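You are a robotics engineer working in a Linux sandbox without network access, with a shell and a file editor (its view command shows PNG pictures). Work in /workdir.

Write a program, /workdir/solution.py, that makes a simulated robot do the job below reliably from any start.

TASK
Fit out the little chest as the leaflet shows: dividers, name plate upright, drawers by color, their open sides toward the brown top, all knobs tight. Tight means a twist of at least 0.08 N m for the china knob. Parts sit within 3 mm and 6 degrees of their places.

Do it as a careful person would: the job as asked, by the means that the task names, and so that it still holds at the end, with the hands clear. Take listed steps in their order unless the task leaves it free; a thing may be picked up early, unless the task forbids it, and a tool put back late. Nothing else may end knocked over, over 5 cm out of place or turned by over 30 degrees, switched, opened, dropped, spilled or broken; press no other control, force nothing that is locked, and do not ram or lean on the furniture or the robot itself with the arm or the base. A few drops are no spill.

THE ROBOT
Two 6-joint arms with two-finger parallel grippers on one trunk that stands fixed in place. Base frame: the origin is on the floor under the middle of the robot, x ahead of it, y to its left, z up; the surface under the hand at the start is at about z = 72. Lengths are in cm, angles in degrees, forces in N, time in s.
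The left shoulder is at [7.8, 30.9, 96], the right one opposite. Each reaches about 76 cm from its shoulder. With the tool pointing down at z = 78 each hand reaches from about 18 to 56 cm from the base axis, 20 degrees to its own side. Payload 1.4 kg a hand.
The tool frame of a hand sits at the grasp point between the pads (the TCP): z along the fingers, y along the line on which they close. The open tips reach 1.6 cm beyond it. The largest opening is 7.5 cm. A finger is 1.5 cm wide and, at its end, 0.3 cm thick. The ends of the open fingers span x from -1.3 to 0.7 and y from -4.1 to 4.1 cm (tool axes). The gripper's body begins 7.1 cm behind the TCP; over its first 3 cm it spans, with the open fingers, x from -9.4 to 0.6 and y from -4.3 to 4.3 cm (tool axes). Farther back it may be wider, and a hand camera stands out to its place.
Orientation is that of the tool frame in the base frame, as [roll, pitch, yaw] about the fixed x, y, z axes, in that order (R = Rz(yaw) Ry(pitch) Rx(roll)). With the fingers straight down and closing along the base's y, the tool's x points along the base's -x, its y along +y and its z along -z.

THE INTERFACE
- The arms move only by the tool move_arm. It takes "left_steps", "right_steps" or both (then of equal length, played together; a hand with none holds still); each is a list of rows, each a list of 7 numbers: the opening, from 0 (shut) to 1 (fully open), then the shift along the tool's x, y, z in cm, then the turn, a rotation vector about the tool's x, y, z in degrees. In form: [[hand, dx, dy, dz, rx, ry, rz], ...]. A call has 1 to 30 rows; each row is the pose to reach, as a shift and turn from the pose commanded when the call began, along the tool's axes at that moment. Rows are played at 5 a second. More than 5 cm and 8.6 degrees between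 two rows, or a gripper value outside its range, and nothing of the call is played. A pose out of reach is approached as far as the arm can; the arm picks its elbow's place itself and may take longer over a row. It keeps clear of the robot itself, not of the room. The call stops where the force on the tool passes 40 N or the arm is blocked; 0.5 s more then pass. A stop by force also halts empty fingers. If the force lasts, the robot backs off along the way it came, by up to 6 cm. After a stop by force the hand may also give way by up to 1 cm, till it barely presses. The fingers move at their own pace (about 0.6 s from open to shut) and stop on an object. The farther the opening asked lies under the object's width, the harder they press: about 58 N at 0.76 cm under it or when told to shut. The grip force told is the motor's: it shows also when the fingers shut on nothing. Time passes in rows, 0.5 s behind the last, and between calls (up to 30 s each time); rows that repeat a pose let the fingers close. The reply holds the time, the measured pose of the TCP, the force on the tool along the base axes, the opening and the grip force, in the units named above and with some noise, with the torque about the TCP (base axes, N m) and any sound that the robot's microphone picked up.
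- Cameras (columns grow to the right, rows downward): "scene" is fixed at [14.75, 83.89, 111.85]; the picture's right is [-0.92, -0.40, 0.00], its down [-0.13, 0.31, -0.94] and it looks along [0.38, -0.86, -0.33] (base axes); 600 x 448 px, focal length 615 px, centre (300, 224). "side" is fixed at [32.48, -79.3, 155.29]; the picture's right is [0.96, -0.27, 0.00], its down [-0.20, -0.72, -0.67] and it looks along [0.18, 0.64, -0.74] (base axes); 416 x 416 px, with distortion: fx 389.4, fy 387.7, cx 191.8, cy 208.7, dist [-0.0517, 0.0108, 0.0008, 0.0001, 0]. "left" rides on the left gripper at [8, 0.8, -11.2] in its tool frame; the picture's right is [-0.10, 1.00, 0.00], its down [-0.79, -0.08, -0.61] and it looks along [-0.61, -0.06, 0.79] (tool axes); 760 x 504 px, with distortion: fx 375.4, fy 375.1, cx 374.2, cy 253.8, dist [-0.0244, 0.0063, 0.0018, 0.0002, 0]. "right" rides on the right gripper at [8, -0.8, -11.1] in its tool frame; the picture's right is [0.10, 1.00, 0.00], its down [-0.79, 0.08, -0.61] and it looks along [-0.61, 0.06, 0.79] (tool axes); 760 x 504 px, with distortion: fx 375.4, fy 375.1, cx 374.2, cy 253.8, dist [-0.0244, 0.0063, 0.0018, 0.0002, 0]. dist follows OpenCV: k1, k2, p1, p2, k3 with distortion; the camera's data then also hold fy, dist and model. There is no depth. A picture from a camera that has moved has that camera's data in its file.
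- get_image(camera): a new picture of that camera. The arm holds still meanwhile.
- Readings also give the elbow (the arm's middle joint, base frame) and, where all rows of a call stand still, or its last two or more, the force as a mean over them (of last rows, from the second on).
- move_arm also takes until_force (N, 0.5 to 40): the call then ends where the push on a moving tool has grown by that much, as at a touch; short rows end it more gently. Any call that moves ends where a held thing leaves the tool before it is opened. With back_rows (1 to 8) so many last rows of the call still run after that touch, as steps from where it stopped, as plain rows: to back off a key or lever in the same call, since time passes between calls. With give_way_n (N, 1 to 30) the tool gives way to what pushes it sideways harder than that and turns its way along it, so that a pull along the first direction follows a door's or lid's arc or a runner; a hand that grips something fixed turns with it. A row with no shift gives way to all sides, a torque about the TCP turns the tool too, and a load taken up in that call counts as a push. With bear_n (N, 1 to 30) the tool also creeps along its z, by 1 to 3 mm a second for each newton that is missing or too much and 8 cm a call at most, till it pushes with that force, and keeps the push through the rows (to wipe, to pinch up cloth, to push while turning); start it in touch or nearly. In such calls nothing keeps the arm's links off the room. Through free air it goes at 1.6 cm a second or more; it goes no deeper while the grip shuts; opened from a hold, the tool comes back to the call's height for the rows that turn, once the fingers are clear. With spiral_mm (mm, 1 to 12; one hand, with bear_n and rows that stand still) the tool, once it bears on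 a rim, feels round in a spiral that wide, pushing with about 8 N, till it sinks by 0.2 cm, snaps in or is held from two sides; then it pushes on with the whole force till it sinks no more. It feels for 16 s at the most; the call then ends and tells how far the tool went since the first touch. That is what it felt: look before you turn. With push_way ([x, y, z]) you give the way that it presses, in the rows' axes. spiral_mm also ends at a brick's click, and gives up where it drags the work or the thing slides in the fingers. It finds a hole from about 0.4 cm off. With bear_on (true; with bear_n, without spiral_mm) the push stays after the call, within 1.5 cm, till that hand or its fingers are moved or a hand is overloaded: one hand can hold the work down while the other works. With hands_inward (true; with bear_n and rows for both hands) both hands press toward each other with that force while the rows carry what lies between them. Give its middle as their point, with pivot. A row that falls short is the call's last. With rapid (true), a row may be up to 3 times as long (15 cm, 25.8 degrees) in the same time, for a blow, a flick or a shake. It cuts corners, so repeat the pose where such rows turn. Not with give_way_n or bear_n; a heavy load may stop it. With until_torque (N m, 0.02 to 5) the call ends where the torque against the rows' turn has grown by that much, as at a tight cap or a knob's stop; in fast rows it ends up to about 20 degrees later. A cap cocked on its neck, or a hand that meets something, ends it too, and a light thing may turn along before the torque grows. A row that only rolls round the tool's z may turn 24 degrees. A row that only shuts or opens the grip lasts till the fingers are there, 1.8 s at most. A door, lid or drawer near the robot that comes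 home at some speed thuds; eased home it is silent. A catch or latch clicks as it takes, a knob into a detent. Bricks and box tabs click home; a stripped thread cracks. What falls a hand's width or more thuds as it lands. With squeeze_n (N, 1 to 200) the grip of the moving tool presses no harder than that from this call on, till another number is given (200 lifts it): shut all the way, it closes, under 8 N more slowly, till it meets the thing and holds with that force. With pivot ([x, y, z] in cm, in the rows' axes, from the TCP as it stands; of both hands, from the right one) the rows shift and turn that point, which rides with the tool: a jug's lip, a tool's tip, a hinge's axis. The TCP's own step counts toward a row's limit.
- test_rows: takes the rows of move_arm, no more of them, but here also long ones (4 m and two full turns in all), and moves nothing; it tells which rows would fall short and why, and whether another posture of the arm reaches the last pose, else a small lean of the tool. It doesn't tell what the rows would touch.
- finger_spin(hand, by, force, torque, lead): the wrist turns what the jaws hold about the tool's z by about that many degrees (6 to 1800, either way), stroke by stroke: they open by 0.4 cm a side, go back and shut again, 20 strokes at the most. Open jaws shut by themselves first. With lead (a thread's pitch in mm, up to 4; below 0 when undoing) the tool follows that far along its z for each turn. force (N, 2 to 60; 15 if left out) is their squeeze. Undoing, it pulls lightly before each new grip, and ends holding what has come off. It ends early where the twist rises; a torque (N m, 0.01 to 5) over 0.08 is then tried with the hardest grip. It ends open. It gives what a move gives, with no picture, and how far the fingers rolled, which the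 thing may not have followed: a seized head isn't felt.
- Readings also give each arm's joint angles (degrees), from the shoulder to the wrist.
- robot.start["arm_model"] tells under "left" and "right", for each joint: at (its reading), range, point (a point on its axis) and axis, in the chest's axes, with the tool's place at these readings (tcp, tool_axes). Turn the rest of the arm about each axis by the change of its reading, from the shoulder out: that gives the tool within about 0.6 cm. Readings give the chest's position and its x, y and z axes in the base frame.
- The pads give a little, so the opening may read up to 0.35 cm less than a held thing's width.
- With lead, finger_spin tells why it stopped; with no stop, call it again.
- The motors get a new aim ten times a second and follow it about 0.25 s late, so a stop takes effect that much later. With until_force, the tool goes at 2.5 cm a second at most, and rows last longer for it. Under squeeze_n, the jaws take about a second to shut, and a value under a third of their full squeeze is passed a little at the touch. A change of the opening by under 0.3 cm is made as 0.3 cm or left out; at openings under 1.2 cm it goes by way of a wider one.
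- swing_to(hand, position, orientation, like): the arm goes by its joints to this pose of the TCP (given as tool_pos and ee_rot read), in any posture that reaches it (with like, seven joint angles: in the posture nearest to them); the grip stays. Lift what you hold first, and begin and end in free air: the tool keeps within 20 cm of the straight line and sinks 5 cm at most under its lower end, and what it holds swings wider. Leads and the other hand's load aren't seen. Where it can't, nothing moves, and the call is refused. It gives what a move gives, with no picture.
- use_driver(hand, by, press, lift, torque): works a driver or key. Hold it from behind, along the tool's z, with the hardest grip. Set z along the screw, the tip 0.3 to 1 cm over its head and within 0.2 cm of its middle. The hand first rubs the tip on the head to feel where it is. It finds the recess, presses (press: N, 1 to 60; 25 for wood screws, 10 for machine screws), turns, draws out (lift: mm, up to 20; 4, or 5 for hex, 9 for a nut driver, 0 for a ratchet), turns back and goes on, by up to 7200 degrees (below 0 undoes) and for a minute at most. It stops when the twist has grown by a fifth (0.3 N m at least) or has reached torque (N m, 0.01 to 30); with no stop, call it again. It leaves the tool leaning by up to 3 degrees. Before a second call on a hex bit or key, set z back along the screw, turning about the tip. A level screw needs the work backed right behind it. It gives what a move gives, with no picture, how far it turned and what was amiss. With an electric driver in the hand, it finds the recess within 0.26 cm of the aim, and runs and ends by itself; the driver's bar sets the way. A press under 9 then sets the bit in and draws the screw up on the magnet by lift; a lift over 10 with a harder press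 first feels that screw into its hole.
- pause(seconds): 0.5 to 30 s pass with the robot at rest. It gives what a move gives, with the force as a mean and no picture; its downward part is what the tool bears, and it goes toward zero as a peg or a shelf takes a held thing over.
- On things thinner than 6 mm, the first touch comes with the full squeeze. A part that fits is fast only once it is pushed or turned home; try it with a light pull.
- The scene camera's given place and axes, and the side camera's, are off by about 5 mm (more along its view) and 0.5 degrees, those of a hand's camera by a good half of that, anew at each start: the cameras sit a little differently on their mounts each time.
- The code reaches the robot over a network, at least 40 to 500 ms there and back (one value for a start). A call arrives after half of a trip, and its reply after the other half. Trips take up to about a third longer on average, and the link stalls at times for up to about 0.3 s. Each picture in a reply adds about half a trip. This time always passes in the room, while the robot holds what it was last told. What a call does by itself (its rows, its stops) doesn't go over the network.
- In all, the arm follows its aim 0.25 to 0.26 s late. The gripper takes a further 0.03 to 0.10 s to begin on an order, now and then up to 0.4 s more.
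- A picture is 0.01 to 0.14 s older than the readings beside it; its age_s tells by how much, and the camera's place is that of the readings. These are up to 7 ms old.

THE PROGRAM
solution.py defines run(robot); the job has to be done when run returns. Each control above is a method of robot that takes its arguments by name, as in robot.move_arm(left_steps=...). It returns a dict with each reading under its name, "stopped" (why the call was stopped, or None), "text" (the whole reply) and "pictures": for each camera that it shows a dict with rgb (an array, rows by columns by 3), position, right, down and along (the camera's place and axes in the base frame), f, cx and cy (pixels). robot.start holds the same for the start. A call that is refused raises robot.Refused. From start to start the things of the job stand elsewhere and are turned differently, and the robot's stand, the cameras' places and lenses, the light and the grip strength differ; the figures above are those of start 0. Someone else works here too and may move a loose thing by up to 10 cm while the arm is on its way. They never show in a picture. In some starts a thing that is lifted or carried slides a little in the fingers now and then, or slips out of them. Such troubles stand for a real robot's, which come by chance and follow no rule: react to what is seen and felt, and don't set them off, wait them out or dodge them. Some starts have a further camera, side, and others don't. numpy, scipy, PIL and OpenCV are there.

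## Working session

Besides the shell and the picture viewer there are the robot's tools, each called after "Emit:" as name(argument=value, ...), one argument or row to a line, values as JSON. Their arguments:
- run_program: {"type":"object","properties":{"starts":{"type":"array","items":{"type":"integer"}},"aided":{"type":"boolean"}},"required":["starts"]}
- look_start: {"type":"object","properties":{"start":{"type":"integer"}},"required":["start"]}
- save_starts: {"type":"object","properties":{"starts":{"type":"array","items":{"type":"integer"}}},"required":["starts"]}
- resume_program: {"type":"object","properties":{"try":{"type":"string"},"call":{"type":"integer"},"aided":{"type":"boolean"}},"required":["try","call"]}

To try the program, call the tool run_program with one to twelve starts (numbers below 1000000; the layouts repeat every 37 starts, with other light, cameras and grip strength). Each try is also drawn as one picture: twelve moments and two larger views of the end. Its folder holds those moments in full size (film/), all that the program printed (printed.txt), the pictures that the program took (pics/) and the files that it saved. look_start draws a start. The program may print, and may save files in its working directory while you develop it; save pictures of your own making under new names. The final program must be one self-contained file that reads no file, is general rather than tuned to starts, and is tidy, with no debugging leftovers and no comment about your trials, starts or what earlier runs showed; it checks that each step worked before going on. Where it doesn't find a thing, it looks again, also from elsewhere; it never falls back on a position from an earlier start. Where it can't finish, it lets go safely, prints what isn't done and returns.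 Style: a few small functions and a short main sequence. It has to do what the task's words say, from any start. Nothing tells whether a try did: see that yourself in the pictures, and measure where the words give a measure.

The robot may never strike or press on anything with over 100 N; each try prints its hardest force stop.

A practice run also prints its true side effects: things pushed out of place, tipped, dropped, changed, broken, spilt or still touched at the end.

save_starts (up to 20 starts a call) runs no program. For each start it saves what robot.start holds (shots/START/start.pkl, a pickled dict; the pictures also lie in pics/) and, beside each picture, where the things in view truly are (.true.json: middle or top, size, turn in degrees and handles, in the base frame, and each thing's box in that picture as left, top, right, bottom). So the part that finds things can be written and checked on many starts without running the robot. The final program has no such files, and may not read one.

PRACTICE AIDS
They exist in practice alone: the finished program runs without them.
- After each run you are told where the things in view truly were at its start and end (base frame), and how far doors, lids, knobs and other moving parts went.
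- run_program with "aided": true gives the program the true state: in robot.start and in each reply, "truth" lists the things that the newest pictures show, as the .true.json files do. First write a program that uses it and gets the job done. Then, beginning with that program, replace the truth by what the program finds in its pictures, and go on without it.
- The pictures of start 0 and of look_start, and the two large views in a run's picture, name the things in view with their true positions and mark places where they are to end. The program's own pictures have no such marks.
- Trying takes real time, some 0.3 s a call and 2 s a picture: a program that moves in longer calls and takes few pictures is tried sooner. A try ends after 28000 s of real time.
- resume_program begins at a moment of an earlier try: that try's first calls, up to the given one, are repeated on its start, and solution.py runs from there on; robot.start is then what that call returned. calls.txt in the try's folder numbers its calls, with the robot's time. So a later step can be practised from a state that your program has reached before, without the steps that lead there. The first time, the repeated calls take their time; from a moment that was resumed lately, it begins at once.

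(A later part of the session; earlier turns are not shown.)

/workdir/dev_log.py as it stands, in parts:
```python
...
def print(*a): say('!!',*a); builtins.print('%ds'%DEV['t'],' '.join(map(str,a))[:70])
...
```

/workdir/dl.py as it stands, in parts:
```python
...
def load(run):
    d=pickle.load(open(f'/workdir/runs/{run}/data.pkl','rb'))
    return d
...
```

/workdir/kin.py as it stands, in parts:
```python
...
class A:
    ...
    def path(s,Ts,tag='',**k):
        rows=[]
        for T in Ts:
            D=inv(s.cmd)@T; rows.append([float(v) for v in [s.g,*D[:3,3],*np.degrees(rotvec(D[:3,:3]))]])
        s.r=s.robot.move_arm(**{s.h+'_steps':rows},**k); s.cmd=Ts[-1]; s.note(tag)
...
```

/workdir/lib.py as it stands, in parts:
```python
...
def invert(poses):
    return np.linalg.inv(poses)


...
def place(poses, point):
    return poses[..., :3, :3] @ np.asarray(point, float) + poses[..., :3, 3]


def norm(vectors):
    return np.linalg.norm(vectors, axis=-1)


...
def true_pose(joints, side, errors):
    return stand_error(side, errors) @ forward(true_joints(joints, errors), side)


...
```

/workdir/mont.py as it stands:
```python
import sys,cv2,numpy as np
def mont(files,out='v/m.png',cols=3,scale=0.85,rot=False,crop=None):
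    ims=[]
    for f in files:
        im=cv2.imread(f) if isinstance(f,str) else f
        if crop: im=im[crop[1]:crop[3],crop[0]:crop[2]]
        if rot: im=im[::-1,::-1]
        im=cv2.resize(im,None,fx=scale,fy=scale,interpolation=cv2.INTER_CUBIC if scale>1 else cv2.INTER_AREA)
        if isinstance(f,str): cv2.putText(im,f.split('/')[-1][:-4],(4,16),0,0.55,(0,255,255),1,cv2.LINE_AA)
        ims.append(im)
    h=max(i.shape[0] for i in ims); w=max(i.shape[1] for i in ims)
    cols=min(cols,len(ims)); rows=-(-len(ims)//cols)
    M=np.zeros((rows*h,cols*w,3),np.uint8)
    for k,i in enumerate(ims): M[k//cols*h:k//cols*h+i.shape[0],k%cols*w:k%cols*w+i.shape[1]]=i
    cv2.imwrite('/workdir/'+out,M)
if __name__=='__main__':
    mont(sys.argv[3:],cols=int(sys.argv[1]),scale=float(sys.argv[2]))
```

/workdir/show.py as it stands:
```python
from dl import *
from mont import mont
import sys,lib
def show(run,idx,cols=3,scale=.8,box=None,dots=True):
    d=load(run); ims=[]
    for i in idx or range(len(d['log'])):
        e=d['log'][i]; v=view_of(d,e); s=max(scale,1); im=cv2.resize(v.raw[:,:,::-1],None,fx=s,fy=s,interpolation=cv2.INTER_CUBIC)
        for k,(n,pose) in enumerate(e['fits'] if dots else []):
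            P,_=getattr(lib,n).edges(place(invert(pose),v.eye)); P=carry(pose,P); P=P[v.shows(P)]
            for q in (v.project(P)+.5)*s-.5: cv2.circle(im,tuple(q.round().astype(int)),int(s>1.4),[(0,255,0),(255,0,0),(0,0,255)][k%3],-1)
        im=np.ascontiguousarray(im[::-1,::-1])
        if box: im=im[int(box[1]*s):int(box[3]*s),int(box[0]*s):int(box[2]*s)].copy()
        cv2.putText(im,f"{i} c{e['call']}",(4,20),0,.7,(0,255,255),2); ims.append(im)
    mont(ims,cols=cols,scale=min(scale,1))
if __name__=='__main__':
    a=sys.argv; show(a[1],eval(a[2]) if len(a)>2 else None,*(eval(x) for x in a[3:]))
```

```bash
cd /workdir && awk '/CP 13/{f=1} f' runs/032_start12/log.txt | grep "CP\|LOCATE\|plan\|!!\|sight\|grasped\|held" | cut -c1-150 | sed -n 8,75p; python show.py 032_start12 "[208,209,210,211,212,213]" 3 .8
```

```text
755/1457s LOCATE knob [20.7 -2.7 73. ] l178 y87 T[20.8, -2.5, 73.2] y66 t180
755/1457s  plan right w2.3 slant138 lean-8 roll-108 room9 -> stand [ 29.5 -21.5] l100
761/1475s   sight #210 [-0.59  0.65  0.04] paint 0.97
763/1476s   sight #211 [ 0.66 -0.27  0.24] paint 0.74
765/1481s !! knob: the fingers didn't close on it
770/1488s CP 16 knob
784/1508s LOCATE knob [19.4 -2.  73. ] l178 y-132 T[19.4, -2.2, 73.2] y121 t180
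784/1508s !! knob: no hand can take it there
786/1515s CP 17 knob
794/1529s LOCATE knob [19.4 -2.1 73.4] l0 y-1 T[19.4, -2.2, 73.2] y121 t180
794/1529s  plan right w2.3 slant33 lean8 roll78 room39 -> stand [43.5 -0.5] l0
799/1540s   sight #218 [ 0.06 -0.02 -0.14] paint 1.00
801/1542s   sight #219 [-0.15  0.12 -0.22] paint 0.99
803/1548s   grasped [-0.14  0.18 -0.23 -0.58 -0.38 -0.1 ] gap 2.18
806/1551s   held #220 q[0.84 0.86] [ 0.  -0.1  0.4  0.   0.4  0.1] gap 2.18
820/1574s LOCATE knob [43.7 -0.4 73. ] l177 y-118 T[43.6, -0.3, 73.2] y98 t180
820/1574s  plan left w2.3 slant138 lean0 roll97 room20 -> stand [50.5 20.5] l100
826/1591s   sight #224 [-0.57 -0.82 -0.11] paint 0.97
828/1593s   sight #225 [0.38 0.67 0.28] paint 0.84
830/1599s   grasped [-0.17  0.13 -0.17 -0.28 -0.23  0.22] gap 2.13
833/1602s   held #226 q[0.81] [-0.  -0.   0.3 -0.1  1.3  0.1] gap 2.13
848/1630s LOCATE knob [50.8 19.7 73.2] l71 y98 T[50.9, 19.7, 73.1] y26 t73
848/1630s  plan left w2.3 slant74 lean0 roll69 room23 -> stand [26.  20.5] l74
853/1641s   sight #230 [ 0.09 -0.06  0.04] paint 1.00
855/1643s   sight #231 [-0.02 -0.02  0.01] paint 0.97
857/1649s   grasped [ 0.04  0.05 -0.09  0.02 -0.13  0.04] gap 2.16
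860/1652s   held #232 q[0.67] [-0.   0.   0.1 -0.1  0.5  0. ] gap 2.16
890/1700s LOCATE knob [25.4 21.7 73.2] l72 y-99 T[25.4, 21.5, 73.1] y-174 t73
890/1700s  plan left w2.3 slant42 lean0 roll-61 room28 -> stand [43.5 20.5] l0
896/1715s   sight #240 [0.1  0.11 0.05] paint 1.00
898/1717s   sight #241 [-0.03 -0.1   0.12] paint 1.00
900/1723s   grasped [-0.1  -0.07 -0.    0.03  0.04 -0.05] gap 2.16
903/1726s   held #242 q[0.79] [-0.  -0.   0.1  0.3  0.3 -0.1] gap 2.16
918/1752s LOCATE knob [43.5 20.9 73.4] l0 y0 T[43.3, 20.7, 73.2] y49 t0
918/1752s  plan left w2.3 slant11 lean0 roll-46 room40 -> SEAT [40.8 11.6] l0
922/1760s   sight #246 [-0.07  0.11  0.05] paint 1.00
924/1762s   sight #247 [0.01 0.01 0.03] paint 0.98
926/1768s   grasped [ 0.06  0.02 -0.08  0.    0.19  0.05] gap 2.16
929/1771s   held #248 q[0.74] [-0.1 -0.   0.1  0.1 -0.5  0. ] gap 2.16
1021/2026s CP 18 knob
1028/2037s LOCATE knob [31.1 -9.6 74.3] l0 y0 T[31.2, -9.6, 74.1] y176 t0
1028/2037s  plan left w2.3 slant11 lean0 roll86 room24 -> SEAT [33.1 11.2] l0
1032/2046s   sight #270 [ 0.17 -0.18  0.07] paint 0.99
1034/2048s   sight #271 [-0.19 -0.07  0.11] paint 0.97
1036/2054s   grasped [ 0.02  0.12 -0.04 -0.21 -0.09  0.08] gap 2.16
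1039/2057s   held #272 q[0.73] [-0.  -0.   0.1  0.1  0.6 -0. ] gap 2.13
1082/2157s !! knob: it doesn't go in
1095/2181s CP 19 knob
1103/2191s LOCATE knob [ 34.5 -13.8  74.3] l0 y0 T[34.4, -13.8, 74.1] y0 t0
1103/2191s  plan left w2.3 slant11 lean0 roll8 room10 -> SEAT [37.4 15.2] l0
1108/2203s   sight #292 [ 0.04 -0.08  0.11] paint 0.99
1110/2204s   sight #293 [-0.01  0.05  0.09] paint 0.96
1112/2211s   grasped [-0.1   0.02 -0.24 -0.04 -0.18 -0.02] gap 2.16
1115/2214s   held #294 q[0.73] [-0.  -0.   0.3  0.2 -0.9 -0. ] gap 2.16
1197/2449s CP 20 knob
1206/2463s LOCATE knob [ 41.4 -13.7  74.3] l0 y0 T[41.4, -13.8, 74.1] y0 t0
1206/2463s  plan right w2.3 slant11 lean0 roll25 room39 -> SEAT [32.5  3.4] l0
1212/2475s   sight #312 [ 0.26 -0.27  0.08] paint 0.99
1214/2477s   sight #313 [ 0.03 -0.1   0.02] paint 0.99
1216/2483s   grasped [-0.13  0.07 -0.03 -0.19 -0.01 -0.04] gap 2.13
1219/2486s   held #314 q[0.72] [ 0.1 -0.   0.1 -0.2 -0.1  0. ] gap 2.13
1302/2729s CP 21 knob
1310/2740s LOCATE knob [ 28.2 -14.6  74.3] l0 y0 T[32.3, 3.3, 79.4] y162 t0
1310/2740s  plan left w2.3 slant11 lean0 roll41 room18 -> SEAT [36.7  7.3] l0
1315/2752s   sight #332 [-0.13 -0.24  0.1 ] paint 0.98
1317/2753s   sight #333 [-0.09  0.02  0.1 ] paint 0.95
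1319/2759s   grasped [-0.    0.15 -0.07 -0.22 -0.16 -0.15] gap 2.13
1322/2762s   held #334 q[0.74] [-0.  -0.   0.1 -0.2  0.5  0. ] gap 2.13
```

View /workdir/v/m.png

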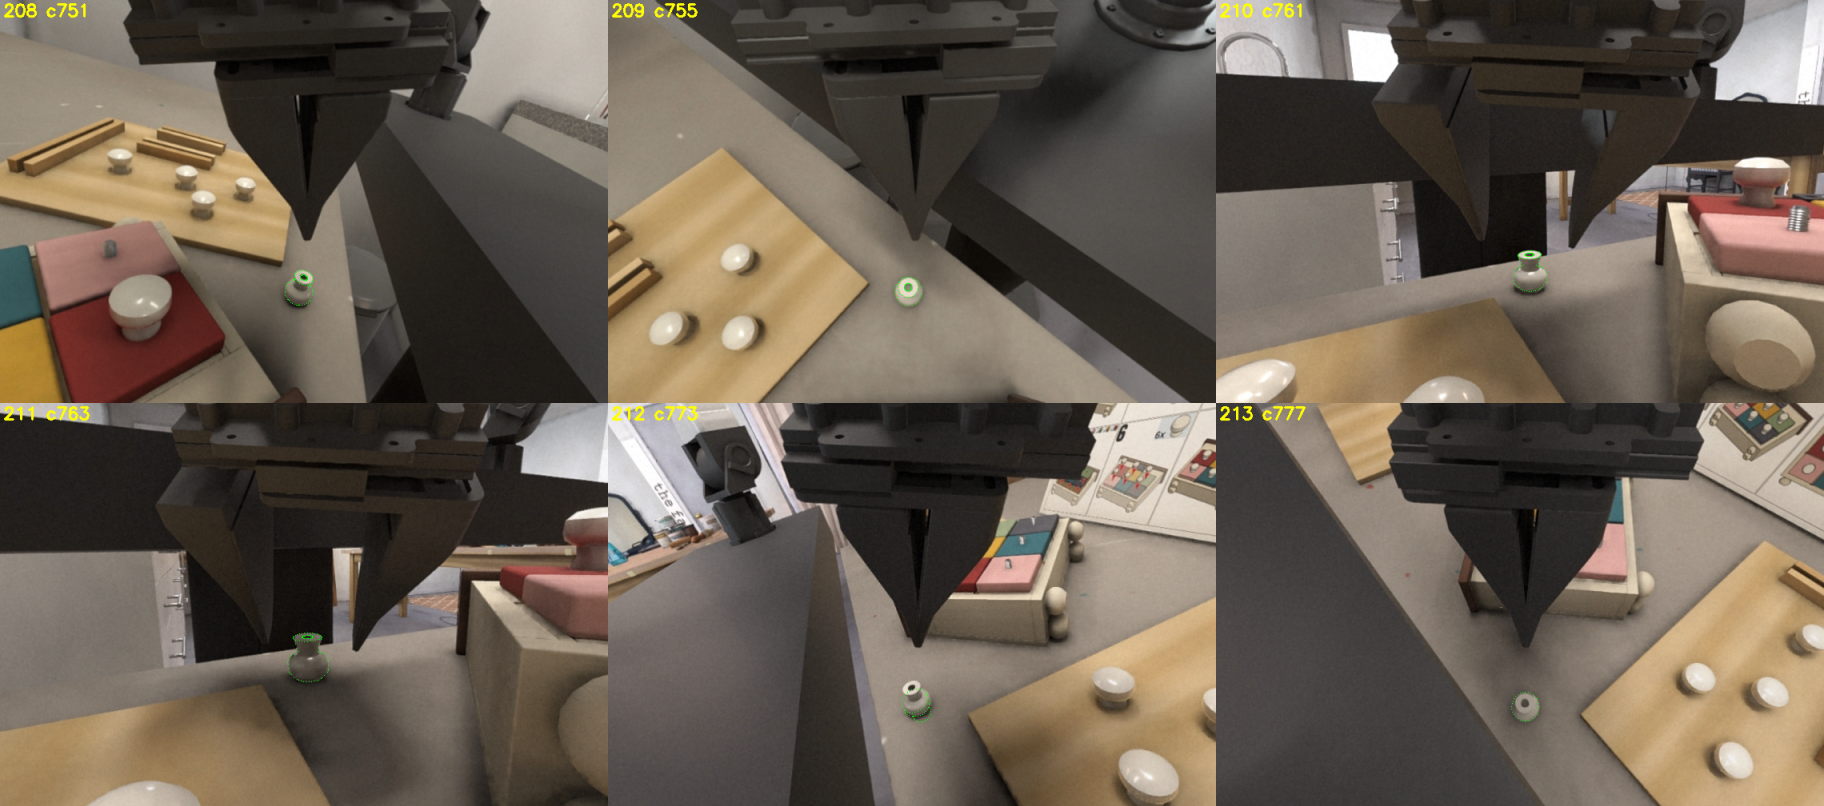

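```bash
cd /workdir && cat > b10.py <<'E'
from dl import *
import glob,os,sys
for r in sorted(glob.glob('runs/%s_*'%sys.argv[1])):
    if not os.path.exists(r+'/data.pkl'): continue
    d=load(r[5:]); last={}; print('==',r); held={}
    for i,e in enumerate(d['log']):
        tool=true_pose(e['joints'],1 if e['h']=='left' else -1,d['arms'][e['h']][0])
        names=[t['name'] for t in e['truth'] or []]
        now={}
        for t in e['truth'] or []:
            k=t.get('id',t.get('body',t['name'])); c=np.array(t['centre'])
            if k==t['name'] and ('knob' in k or 'short' in k or 'stand' in k):
                pass
            elif k in last and norm(c-last[k][0])>1 and norm(c-tool[:3,3])>9 and last[k][2]>9: print('  moved',k,last[k][1],i,last[k][0],c)
            last[k]=c,i,norm(c-tool[:3,3])
            if c[2]>80.6 and norm(c-tool[:3,3])<9 and e['gap']>.2:
                now[k]=place(invert(tool),c)
                if k in held and norm(now[k]-held[k])>.5: print('  slid',k,i,held[k],now[k])
        held=now
print(e['truth'][0])
E
python b10.py "03[12]"; grep -B22 '!! teal' runs/032_start6/log.txt | cut -c1-190;  grep -B36 '!! short' runs/032_start0/log.txt | cut -c1-190
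```

```text
== runs/031_start10
  slid name plate 83 [ 0.18 -0.16  1.6 ] [-0.36  0.04  1.34]
  slid yellow mini drawer 104 [-0.07 -0.47  3.16] [0.   0.07 2.77]
  slid teal mini drawer 141 [-0.02 -0.28  3.06] [-0.35  0.09  2.8 ]
== runs/031_start2
  moved little chest frame 41 42 [48.9  4.6 74.9] [37.1 -1.6 74.9]
== runs/031_start26
  slid yellow mini drawer 114 [0.03 0.11 2.88] [-0.37 -0.13  2.6 ]
  moved pink mini drawer 170 171 [26.  33.9 76. ] [25.1 37.1 76. ]
  slid china knob 199 [-0.46 -0.14  1.73] [-0.02  0.01  1.52]
== runs/031_start33
  moved little chest frame 33 34 [47.8  5.7 74.9] [36.2  4.4 74.9]
  moved little chest frame 155 156 [36.4  4.3 74.9] [34.   5.4 74.9]
  moved long divider 155 156 [36.7  5.  74.8] [34.2  6.1 74.8]
  moved name plate 155 156 [34.2 -1.4 77.6] [32.5 -0.5 77.6]
  moved red mini drawer 155 156 [41.3  0.4 76. ] [39.3  2.2 76. ]
  moved yellow mini drawer 155 156 [35.8  2.6 76. ] [33.5  3.6 76. ]
  moved green mini drawer 155 156 [30.3  4.7 76. ] [27.8  5.1 76. ]
  moved pink mini drawer 155 156 [43.   5.2 76. ] [40.5  7.1 76. ]
  moved little chest frame 161 162 [34.   5.4 74.9] [33.3  3.2 74.9]
  moved long divider 161 162 [34.2  6.1 74.8] [33.4  4.  74.8]
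  moved name plate 161 162 [32.5 -0.5 77.6] [32.1 -2.7 77.6]
  moved red mini drawer 161 162 [39.3  2.2 76. ] [38.8  0.3 76. ]
  moved yellow mini drawer 161 162 [33.5  3.6 76. ] [32.9  1.4 76. ]
  moved green mini drawer 161 162 [27.8  5.1 76. ] [27.1  2.5 76. ]
  moved pink mini drawer 161 162 [40.5  7.1 76. ] [39.7  5.3 76. ]
  moved little chest frame 162 163 [33.3  3.2 74.9] [32.4 -0.2 74.9]
  moved long divider 162 163 [33.4  4.  74.8] [32.5  0.5 74.8]
  moved name plate 162 163 [32.1 -2.7 77.6] [31.9 -6.2 77.6]
  moved red mini drawer 162 163 [38.8  0.3 76. ] [38.2 -2.5 76. ]
  moved yellow mini drawer 162 163 [32.9  1.4 76. ] [32.2 -2.1 76. ]
  moved green mini drawer 162 163 [27.1  2.5 76. ] [26.3 -1.5 76. ]
  moved pink mini drawer 162 163 [39.7  5.3 76. ] [38.6  2.5 76. ]
  moved little chest frame 163 164 [32.4 -0.2 74.9] [32.4 -3.4 74.9]
  moved long divider 163 164 [32.5  0.5 74.8] [32.4 -2.7 74.8]
  moved name plate 163 164 [31.9 -6.2 77.6] [32.6 -9.5 77.6]
  moved red mini drawer 163 164 [38.2 -2.5 76. ] [38.4 -5.1 76. ]
  moved yellow mini drawer 163 164 [32.2 -2.1 76. ] [32.5 -5.3 76. ]
  moved green mini drawer 163 164 [26.3 -1.5 76. ] [26.5 -5.4 76. ]
  moved pink mini drawer 163 164 [38.6  2.5 76. ] [38.3 -0.1 76. ]
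  moved pink mini drawer 219 220 [38.3  0.  76. ] [36.4 -0.4 76. ]
  moved grey mini drawer 219 220 [26.5 -0.3 76. ] [24.6 -1.4 76. ]
  moved name plate 277 278 [ 30.9 -10.2  77.6] [30.  -7.4 77.6]
  moved red mini drawer 277 278 [36.3 -5.3 76. ] [35.3 -2.3 76. ]
  moved green mini drawer 277 278 [24.6 -6.5 76. ] [23.6 -4.1 76. ]
  moved pink mini drawer 277 278 [35.8 -0.3 76. ] [34.5  2.7 76. ]
  moved grey mini drawer 277 278 [24.1 -1.5 76. ] [22.8  0.9 76. ]
== runs/031_start5
  moved little chest frame 33 34 [42.9  5.  74.9] [38.8  2.8 74.9]
  slid yellow mini drawer 105 [ 0.56 -0.31  2.73] [0.11 0.09 2.6 ]
  slid green mini drawer 123 [-0.49 -0.45  2.93] [-0.34 -0.05  2.51]
  slid teal mini drawer 141 [ 0.14 -0.12  2.92] [-0.38  0.    2.72]
  slid china knob 231 [-0.11 -0.15  1.43] [-0.92  0.03  1.92]
== runs/031_start7
  moved little chest frame 33 34 [39.4  7.6 74.9] [36.2  5.7 74.9]
  slid red mini drawer 115 [-0.    0.21  2.81] [-0.41 -0.13  2.76]
  slid yellow mini drawer 124 [ 0.35 -0.35  2.95] [ 0.66 -0.02  2.52]
  slid green mini drawer 133 [0.02 0.26 2.92] [-0.35 -0.25  2.58]
  slid pink mini drawer 144 [-0.02  0.14  2.89] [-0.41 -0.17  2.77]
  slid teal mini drawer 153 [-0.45 -0.49  2.92] [-0.11 -0.03  2.7 ]
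== runs/032_start0
  moved little chest frame 33 34 [52.5 -4.6 74.9] [ 42.8 -10.9  74.9]
  slid name plate 104 [-0.63  0.37  2.14] [-0.38  0.04  1.65]
== runs/032_start1
== runs/032_start12
  moved little chest frame 33 34 [36.2 15.3 74.9] [34.5  9.7 74.9]
== runs/032_start14
  moved little chest frame 33 34 [47.9 15.  74.9] [38.   9.3 74.9]
  slid green mini drawer 130 [ 0.46 -0.17  2.75] [0.35 0.23 2.47]
== runs/032_start20
  moved little chest frame 33 34 [51.7  3.  74.9] [43.3  4.2 74.9]
  moved name plate 38 39 [ 42.  -30.7  73.3] [ 40.4 -30.6  73. ]
== runs/032_start33
  moved little chest frame 33 34 [47.8  5.7 74.9] [36.3  4.6 74.9]
  slid teal mini drawer 118 [-0.43 -0.44  3.03] [-0.41  0.07  2.81]
== runs/032_start5
  moved little chest frame 33 34 [42.9  5.  74.9] [38.9  2.7 74.9]
  slid yellow mini drawer 94 [ 0.48 -0.27  3.03] [0.08 0.12 2.76]
  slid green mini drawer 103 [-0.56 -0.57  3.07] [-0.37  0.03  2.65]
  slid pink mini drawer 112 [-0.86 -0.02  3.18] [-0.42 -0.08  2.93]
== runs/032_start6
  moved little chest frame 33 34 [53.6  4.9 74.9] [46.2  4.6 74.9]
{'name': 'little chest frame', 'centre': [45.8, 4.6, 74.9], 'size': [20.8, 16.8, 5.8], 'yaw': 83.0, 'tilt': 0, 'foot_top_z': [72.0, 77.8]}
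466/884s   let go tz -0.01 [1.1, -0.3, 1.0]
469/887s   HEIGHT #139 pink drawer 0.12 T[48.2, -1.7, 76.0] y82 t0
469/887s CP 9 teal drawer
477/900s  close q0.80 vote 2.0 pics [140, 141]
477/900s LOCATE teal drawer [55.  38.7 75.5] l0 y74 T[54.9, 38.6, 76.0] y75 t0
477/900s  plan left w5.7 slant11 lean0 roll27 room17 -> SEAT [49.1  4. ] l0
482/908s   sight #142 [0.06 0.07 0.29] paint 0.98
484/910s   sight #143 [ 0.03 -0.12  0.  ] paint 0.97
486/916s   grasped [-0.07  0.04 -0.2  -0.1  -0.25 -0.09] gap 5.58
489/919s   held #144 q[0.79] [-0.1  0.1  0.4 -0.7 -1.7 -0.2] gap 5.58
493/924s    #145 off [-0.24  0.33  6.76  1.69  0.98 -0.9 ] cq0.92 [-0.1 -0.   0. ] q[0.81] [ 0.1 -0.   0.1  0.3 -0.1  0.2] T[48.8, 3.9, 82.6] y82 t2
495/930s    #146 off [ 0.24  0.24  5.62  0.7  -0.93  0.31] cq0.90 [ 0.  0. -0.] q[0.72] [ 0.1  0.   0.1 -0.4 -0.   0. ] T[48.9, 4.2, 81.5] y83 t1
497/936s    #147 off [-0.13 -0.4   4.34 -1.06  0.07 -0.12] cq0.88 [-0.   0.   0.1]  T[49.4, 3.9, 80.2] y82 t1
500/939s    #148 off [-0.03  0.1   5.42 -0.11  0.02 -0.28] cq0.88 [ 0.  -0.1  0. ] q[0.74] [ 0.1  0.   0.1 -0.1 -0.2  0.1] T[49.0, 4.1, 81.3] y82 t0
502/944s    #149 off [ 0.11 -0.15  6.01 -0.16 -0.11  0.26] cq0.91 [-0.1  0.  -0.1] q[0.78] [ 0.1  0.   0.1 -0.4 -0.3  0. ] T[49.2, 4.1, 81.9] y83 t0
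504/950s    #150 off [ 0.13 -0.35  4.34 -0.93 -0.1  -0.02] cq0.86 [-0.1  0.1  0. ]  T[49.4, 4.1, 80.2] y83 t1
507/953s    #151 off [ 0.26  0.05  5.29 -0.01 -0.38 -0.14] cq0.87 [ 0.  -0.1 -0. ] q[0.74] [ 0.1  0.   0.1 -0.3 -0.5  0.1] T[49.0, 4.3, 81.2] y83 t1
509/959s    #152 off [-0.07  0.11  5.8   0.4   0.31 -0.14] cq0.91 [ 0.1 -0.   0. ] q[0.73] [ 0.1 -0.   0.1  0.1 -0.3  0.2] T[49.0, 4.0, 81.6] y83 t1
511/965s    #153 off [-0.01 -0.58  4.33 -1.42  0.26 -0.02] cq0.87 [-0.   0.1 -0. ]  T[49.6, 4.0, 80.2] y83 t1
514/968s    #154 off [ 0.24 -0.04  5.72 -0.22 -0.43  0.12] cq0.90 [ 0. -0.  0.] q[0.72] [ 0.1  0.   0.1 -0.1 -0.4  0.1] T[49.1, 4.3, 81.6] y83 t0
516/973s    #155 off [ 0.04  0.03  6.05  0.07 -0.17  0.04] cq0.91 [ 0.1 -0.   0. ] q[0.75] [ 0.1  0.   0.1 -0.2 -0.4  0. ] T[49.0, 4.1, 81.9] y83 t1
518/979s    #156 off [-0.01 -0.42  4.35 -1.07  0.07  0.05] cq0.88 [-0.  0.  0.]  T[49.4, 4.0, 80.2] y83 t1
519/982s !! teal drawer: it doesn't go in
162/295s    #55 off [-0.31  0.24  6.    0.59 -7.84 -0.14] cq0.88 [0.  0.1 0.1] q[0.78] [-0.  -0.   0.1 -0.1  0.1  0. ] T[40.0, -12.9, 80.7] y103 t8
164/301s    #56 off [ 0.01 -0.07  6.67 -0.1  -8.36  0.13] cq0.88 [-0.1 -0.1 -0.1] q[0.74] [-0.1 -0.   0.1 -0.   0.1  0. ] T[40.2, -12.6, 81.3] y103 t9
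166/306s    #57 off [ 0.07 -0.05  4.56  0.04 -8.69  0.17] cq0.86 [ 0.  -0.1 -0.2]  T[40.1, -12.5, 79.2] y103 t9
168/312s    #58 off [-0.03 -0.03  3.44 -0.15  1.47 -0.41] cq0.88 [-0.   0.1  0.4]  T[40.1, -12.3, 78.1] y103 t1
171/319s    sink True [ 0.03 -0.07  0.28 -0.35 -0.08 -0.1 ] T[40.1, -12.3, 78.1] y103 t1
171/319s   let go tz 0.02 [-2.0, -0.9, 1.1]
174/322s   HEIGHT #59 short divider 0.22 T[40.0, -12.3, 74.8] y103 t0
174/322s CP 3 short divider
183/337s  close q0.81 vote inf pics [60, 61]
183/337s LOCATE short divider [ 52.  -45.8  75.1] l0 y0 T[52.2, -45.2, 75.1] y0 t0
183/337s  plan right w0.5 slant0 lean0 roll-22 room15 -> SEAT [ 45.7 -11. ] l0
188/342s   sight #62 [0.15 0.05 0.08] paint 0.99
190/343s   sight #63 [-0.04  0.04  0.05] paint 0.99
192/349s   grasped [-0.11  0.01  0.01  0.15 -0.08 -0.14] gap 0.41
195/351s   held #64 q[0.83] [0.  0.  0.1 0.9 0.  0.1] gap 0.41
198/358s   SIDE #65 [np.float64(0.77)] [-0.39 -0.05  0.25 -0.32  0.38 -0.3 ]
203/367s    #66 off [ 0.06 -0.29  7.73  0.11 -7.89  0.37] cq0.89 [ 0.  -0.1 -0.2] q[0.83] [ 0.1  0.  -0.1  0.   0.1 -0. ] T[46.1, -11.2, 82.5] y103 t8
205/373s    #67 off [-0.2   0.2   6.51  0.35 -8.37 -0.04] cq0.88 [0.  0.1 0.1] q[0.87] [ 0.1  0.  -0.   0.   0.1 -0. ] T[45.7, -11.6, 81.3] y103 t9
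207/378s    #68 off [-0.23 -0.28  5.25 -0.65 -7.99 -0.2 ] cq0.88 [ 0.   0.1 -0. ]  T[46.2, -11.5, 80.0] y103 t8
210/380s    #69 off [-0.27  0.14  5.85  0.53 -7.84 -0.12] cq0.87 [-0.   0.   0.1] q[0.86] [ 0.   0.  -0.   0.   0.1  0. ] T[45.8, -11.7, 80.6] y103 t8
212/386s    #70 off [-0.03 -0.    6.91 -0.16 -8.29  0.14] cq0.88 [-0.  -0.1 -0.1] q[0.83] [ 0.   0.  -0.   0.   0.1 -0. ] T[45.9, -11.4, 81.7] y103 t8
214/391s    #71 off [-0.03 -0.23  5.26 -0.62 -8.32  0.08] cq0.88 [ 0.  -0.  -0.1]  T[46.1, -11.4, 80.0] y103 t8
219/401s   SIDE #72 [np.float64(0.69)] [-0.23 -0.06  0.32 -0.4   0.27 -0.28]
224/410s    #73 off [-0.02 -0.41  7.53 -1.04 -8.17  0.18] cq0.89 [-0. -0. -0.] q[0.85] [ 0.1 -0.  -0.1  0.   0.2  0. ] T[46.2, -11.3, 82.2] y103 t8
226/415s    #74 off [-0.19  0.07  6.41  0.07 -8.38  0.  ] cq0.88 [-0.   0.1  0.1] q[0.86] [ 0.1  0.  -0.1  0.   0.1 -0. ] T[45.8, -11.6, 81.1] y103 t8
228/421s    #75 off [-0.13 -0.28  5.29 -0.56 -8.38 -0.3 ] cq0.88 [0. 0. 0.]  T[46.1, -11.5, 80.0] y102 t8
231/423s    #76 off [-0.2   0.22  5.78  0.81 -8.17 -0.14] cq0.86 [ 0.  -0.1 -0.1] q[0.89] [ 0.1  0.  -0.1 -0.   0.1  0. ] T[45.7, -11.6, 80.5] y103 t8
233/429s    #77 off [-0.06 -0.03  6.73 -0.17 -8.49 -0.04] cq0.88 [ 0.  -0.  -0.1] q[0.81] [ 0.1 -0.  -0.1 -0.   0.2 -0. ] T[45.9, -11.4, 81.4] y103 t9
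235/434s    #78 off [-0.1  -0.31  5.32 -0.73 -8.33 -0.06] cq0.88 [-0.1  0.1  0.1]  T[46.1, -11.4, 80.0] y103 t8
240/444s   SIDE #79 [np.float64(0.73)] [-0.26 -0.08  0.27 -0.53  0.48 -0.33]
245/454s    #80 off [ 0.09 -0.35  7.58 -1.08 -8.22  0.13] cq0.89 [-0.  -0.1 -0.1] q[0.84] [ 0.1 -0.  -0.1  0.   0.2  0. ] T[46.1, -11.2, 82.2] y103 t8
247/459s    #81 off [-0.15 -0.03  6.7  -0.04 -8.6  -0.07] cq0.88 [-0.   0.1  0.1] q[0.83] [ 0.1 -0.  -0.1  0.   0.2 -0. ] T[45.9, -11.5, 81.4] y103 t9
249/465s    #82 off [-0.15 -0.35  5.32 -0.81 -8.27 -0.3 ] cq0.88 [-0.   0.1  0.1]  T[46.2, -11.4, 80.0] y102 t8
252/467s    #83 off [-0.22  0.25  5.96  0.76 -8.06 -0.25] cq0.88 [ 0.  -0.1 -0.1] q[0.9] [ 0.1 -0.  -0.1  0.   0.2  0. ] T[45.7, -11.6, 80.6] y102 t8
254/473s    #84 off [ 0.02 -0.01  6.86 -0.05 -8.5   0.15] cq0.89 [-0.  -0.1 -0.1] q[0.83] [ 0.1 -0.  -0.1  0.   0.1 -0. ] T[45.8, -11.3, 81.5] y103 t8
256/478s    #85 off [-0.05 -0.26  5.31 -0.64 -8.28 -0.08] cq0.87 [-0.  0. -0.]  T[46.1, -11.4, 80.0] y103 t8
257/480s !! short divider: it doesn't enter the grooves
```

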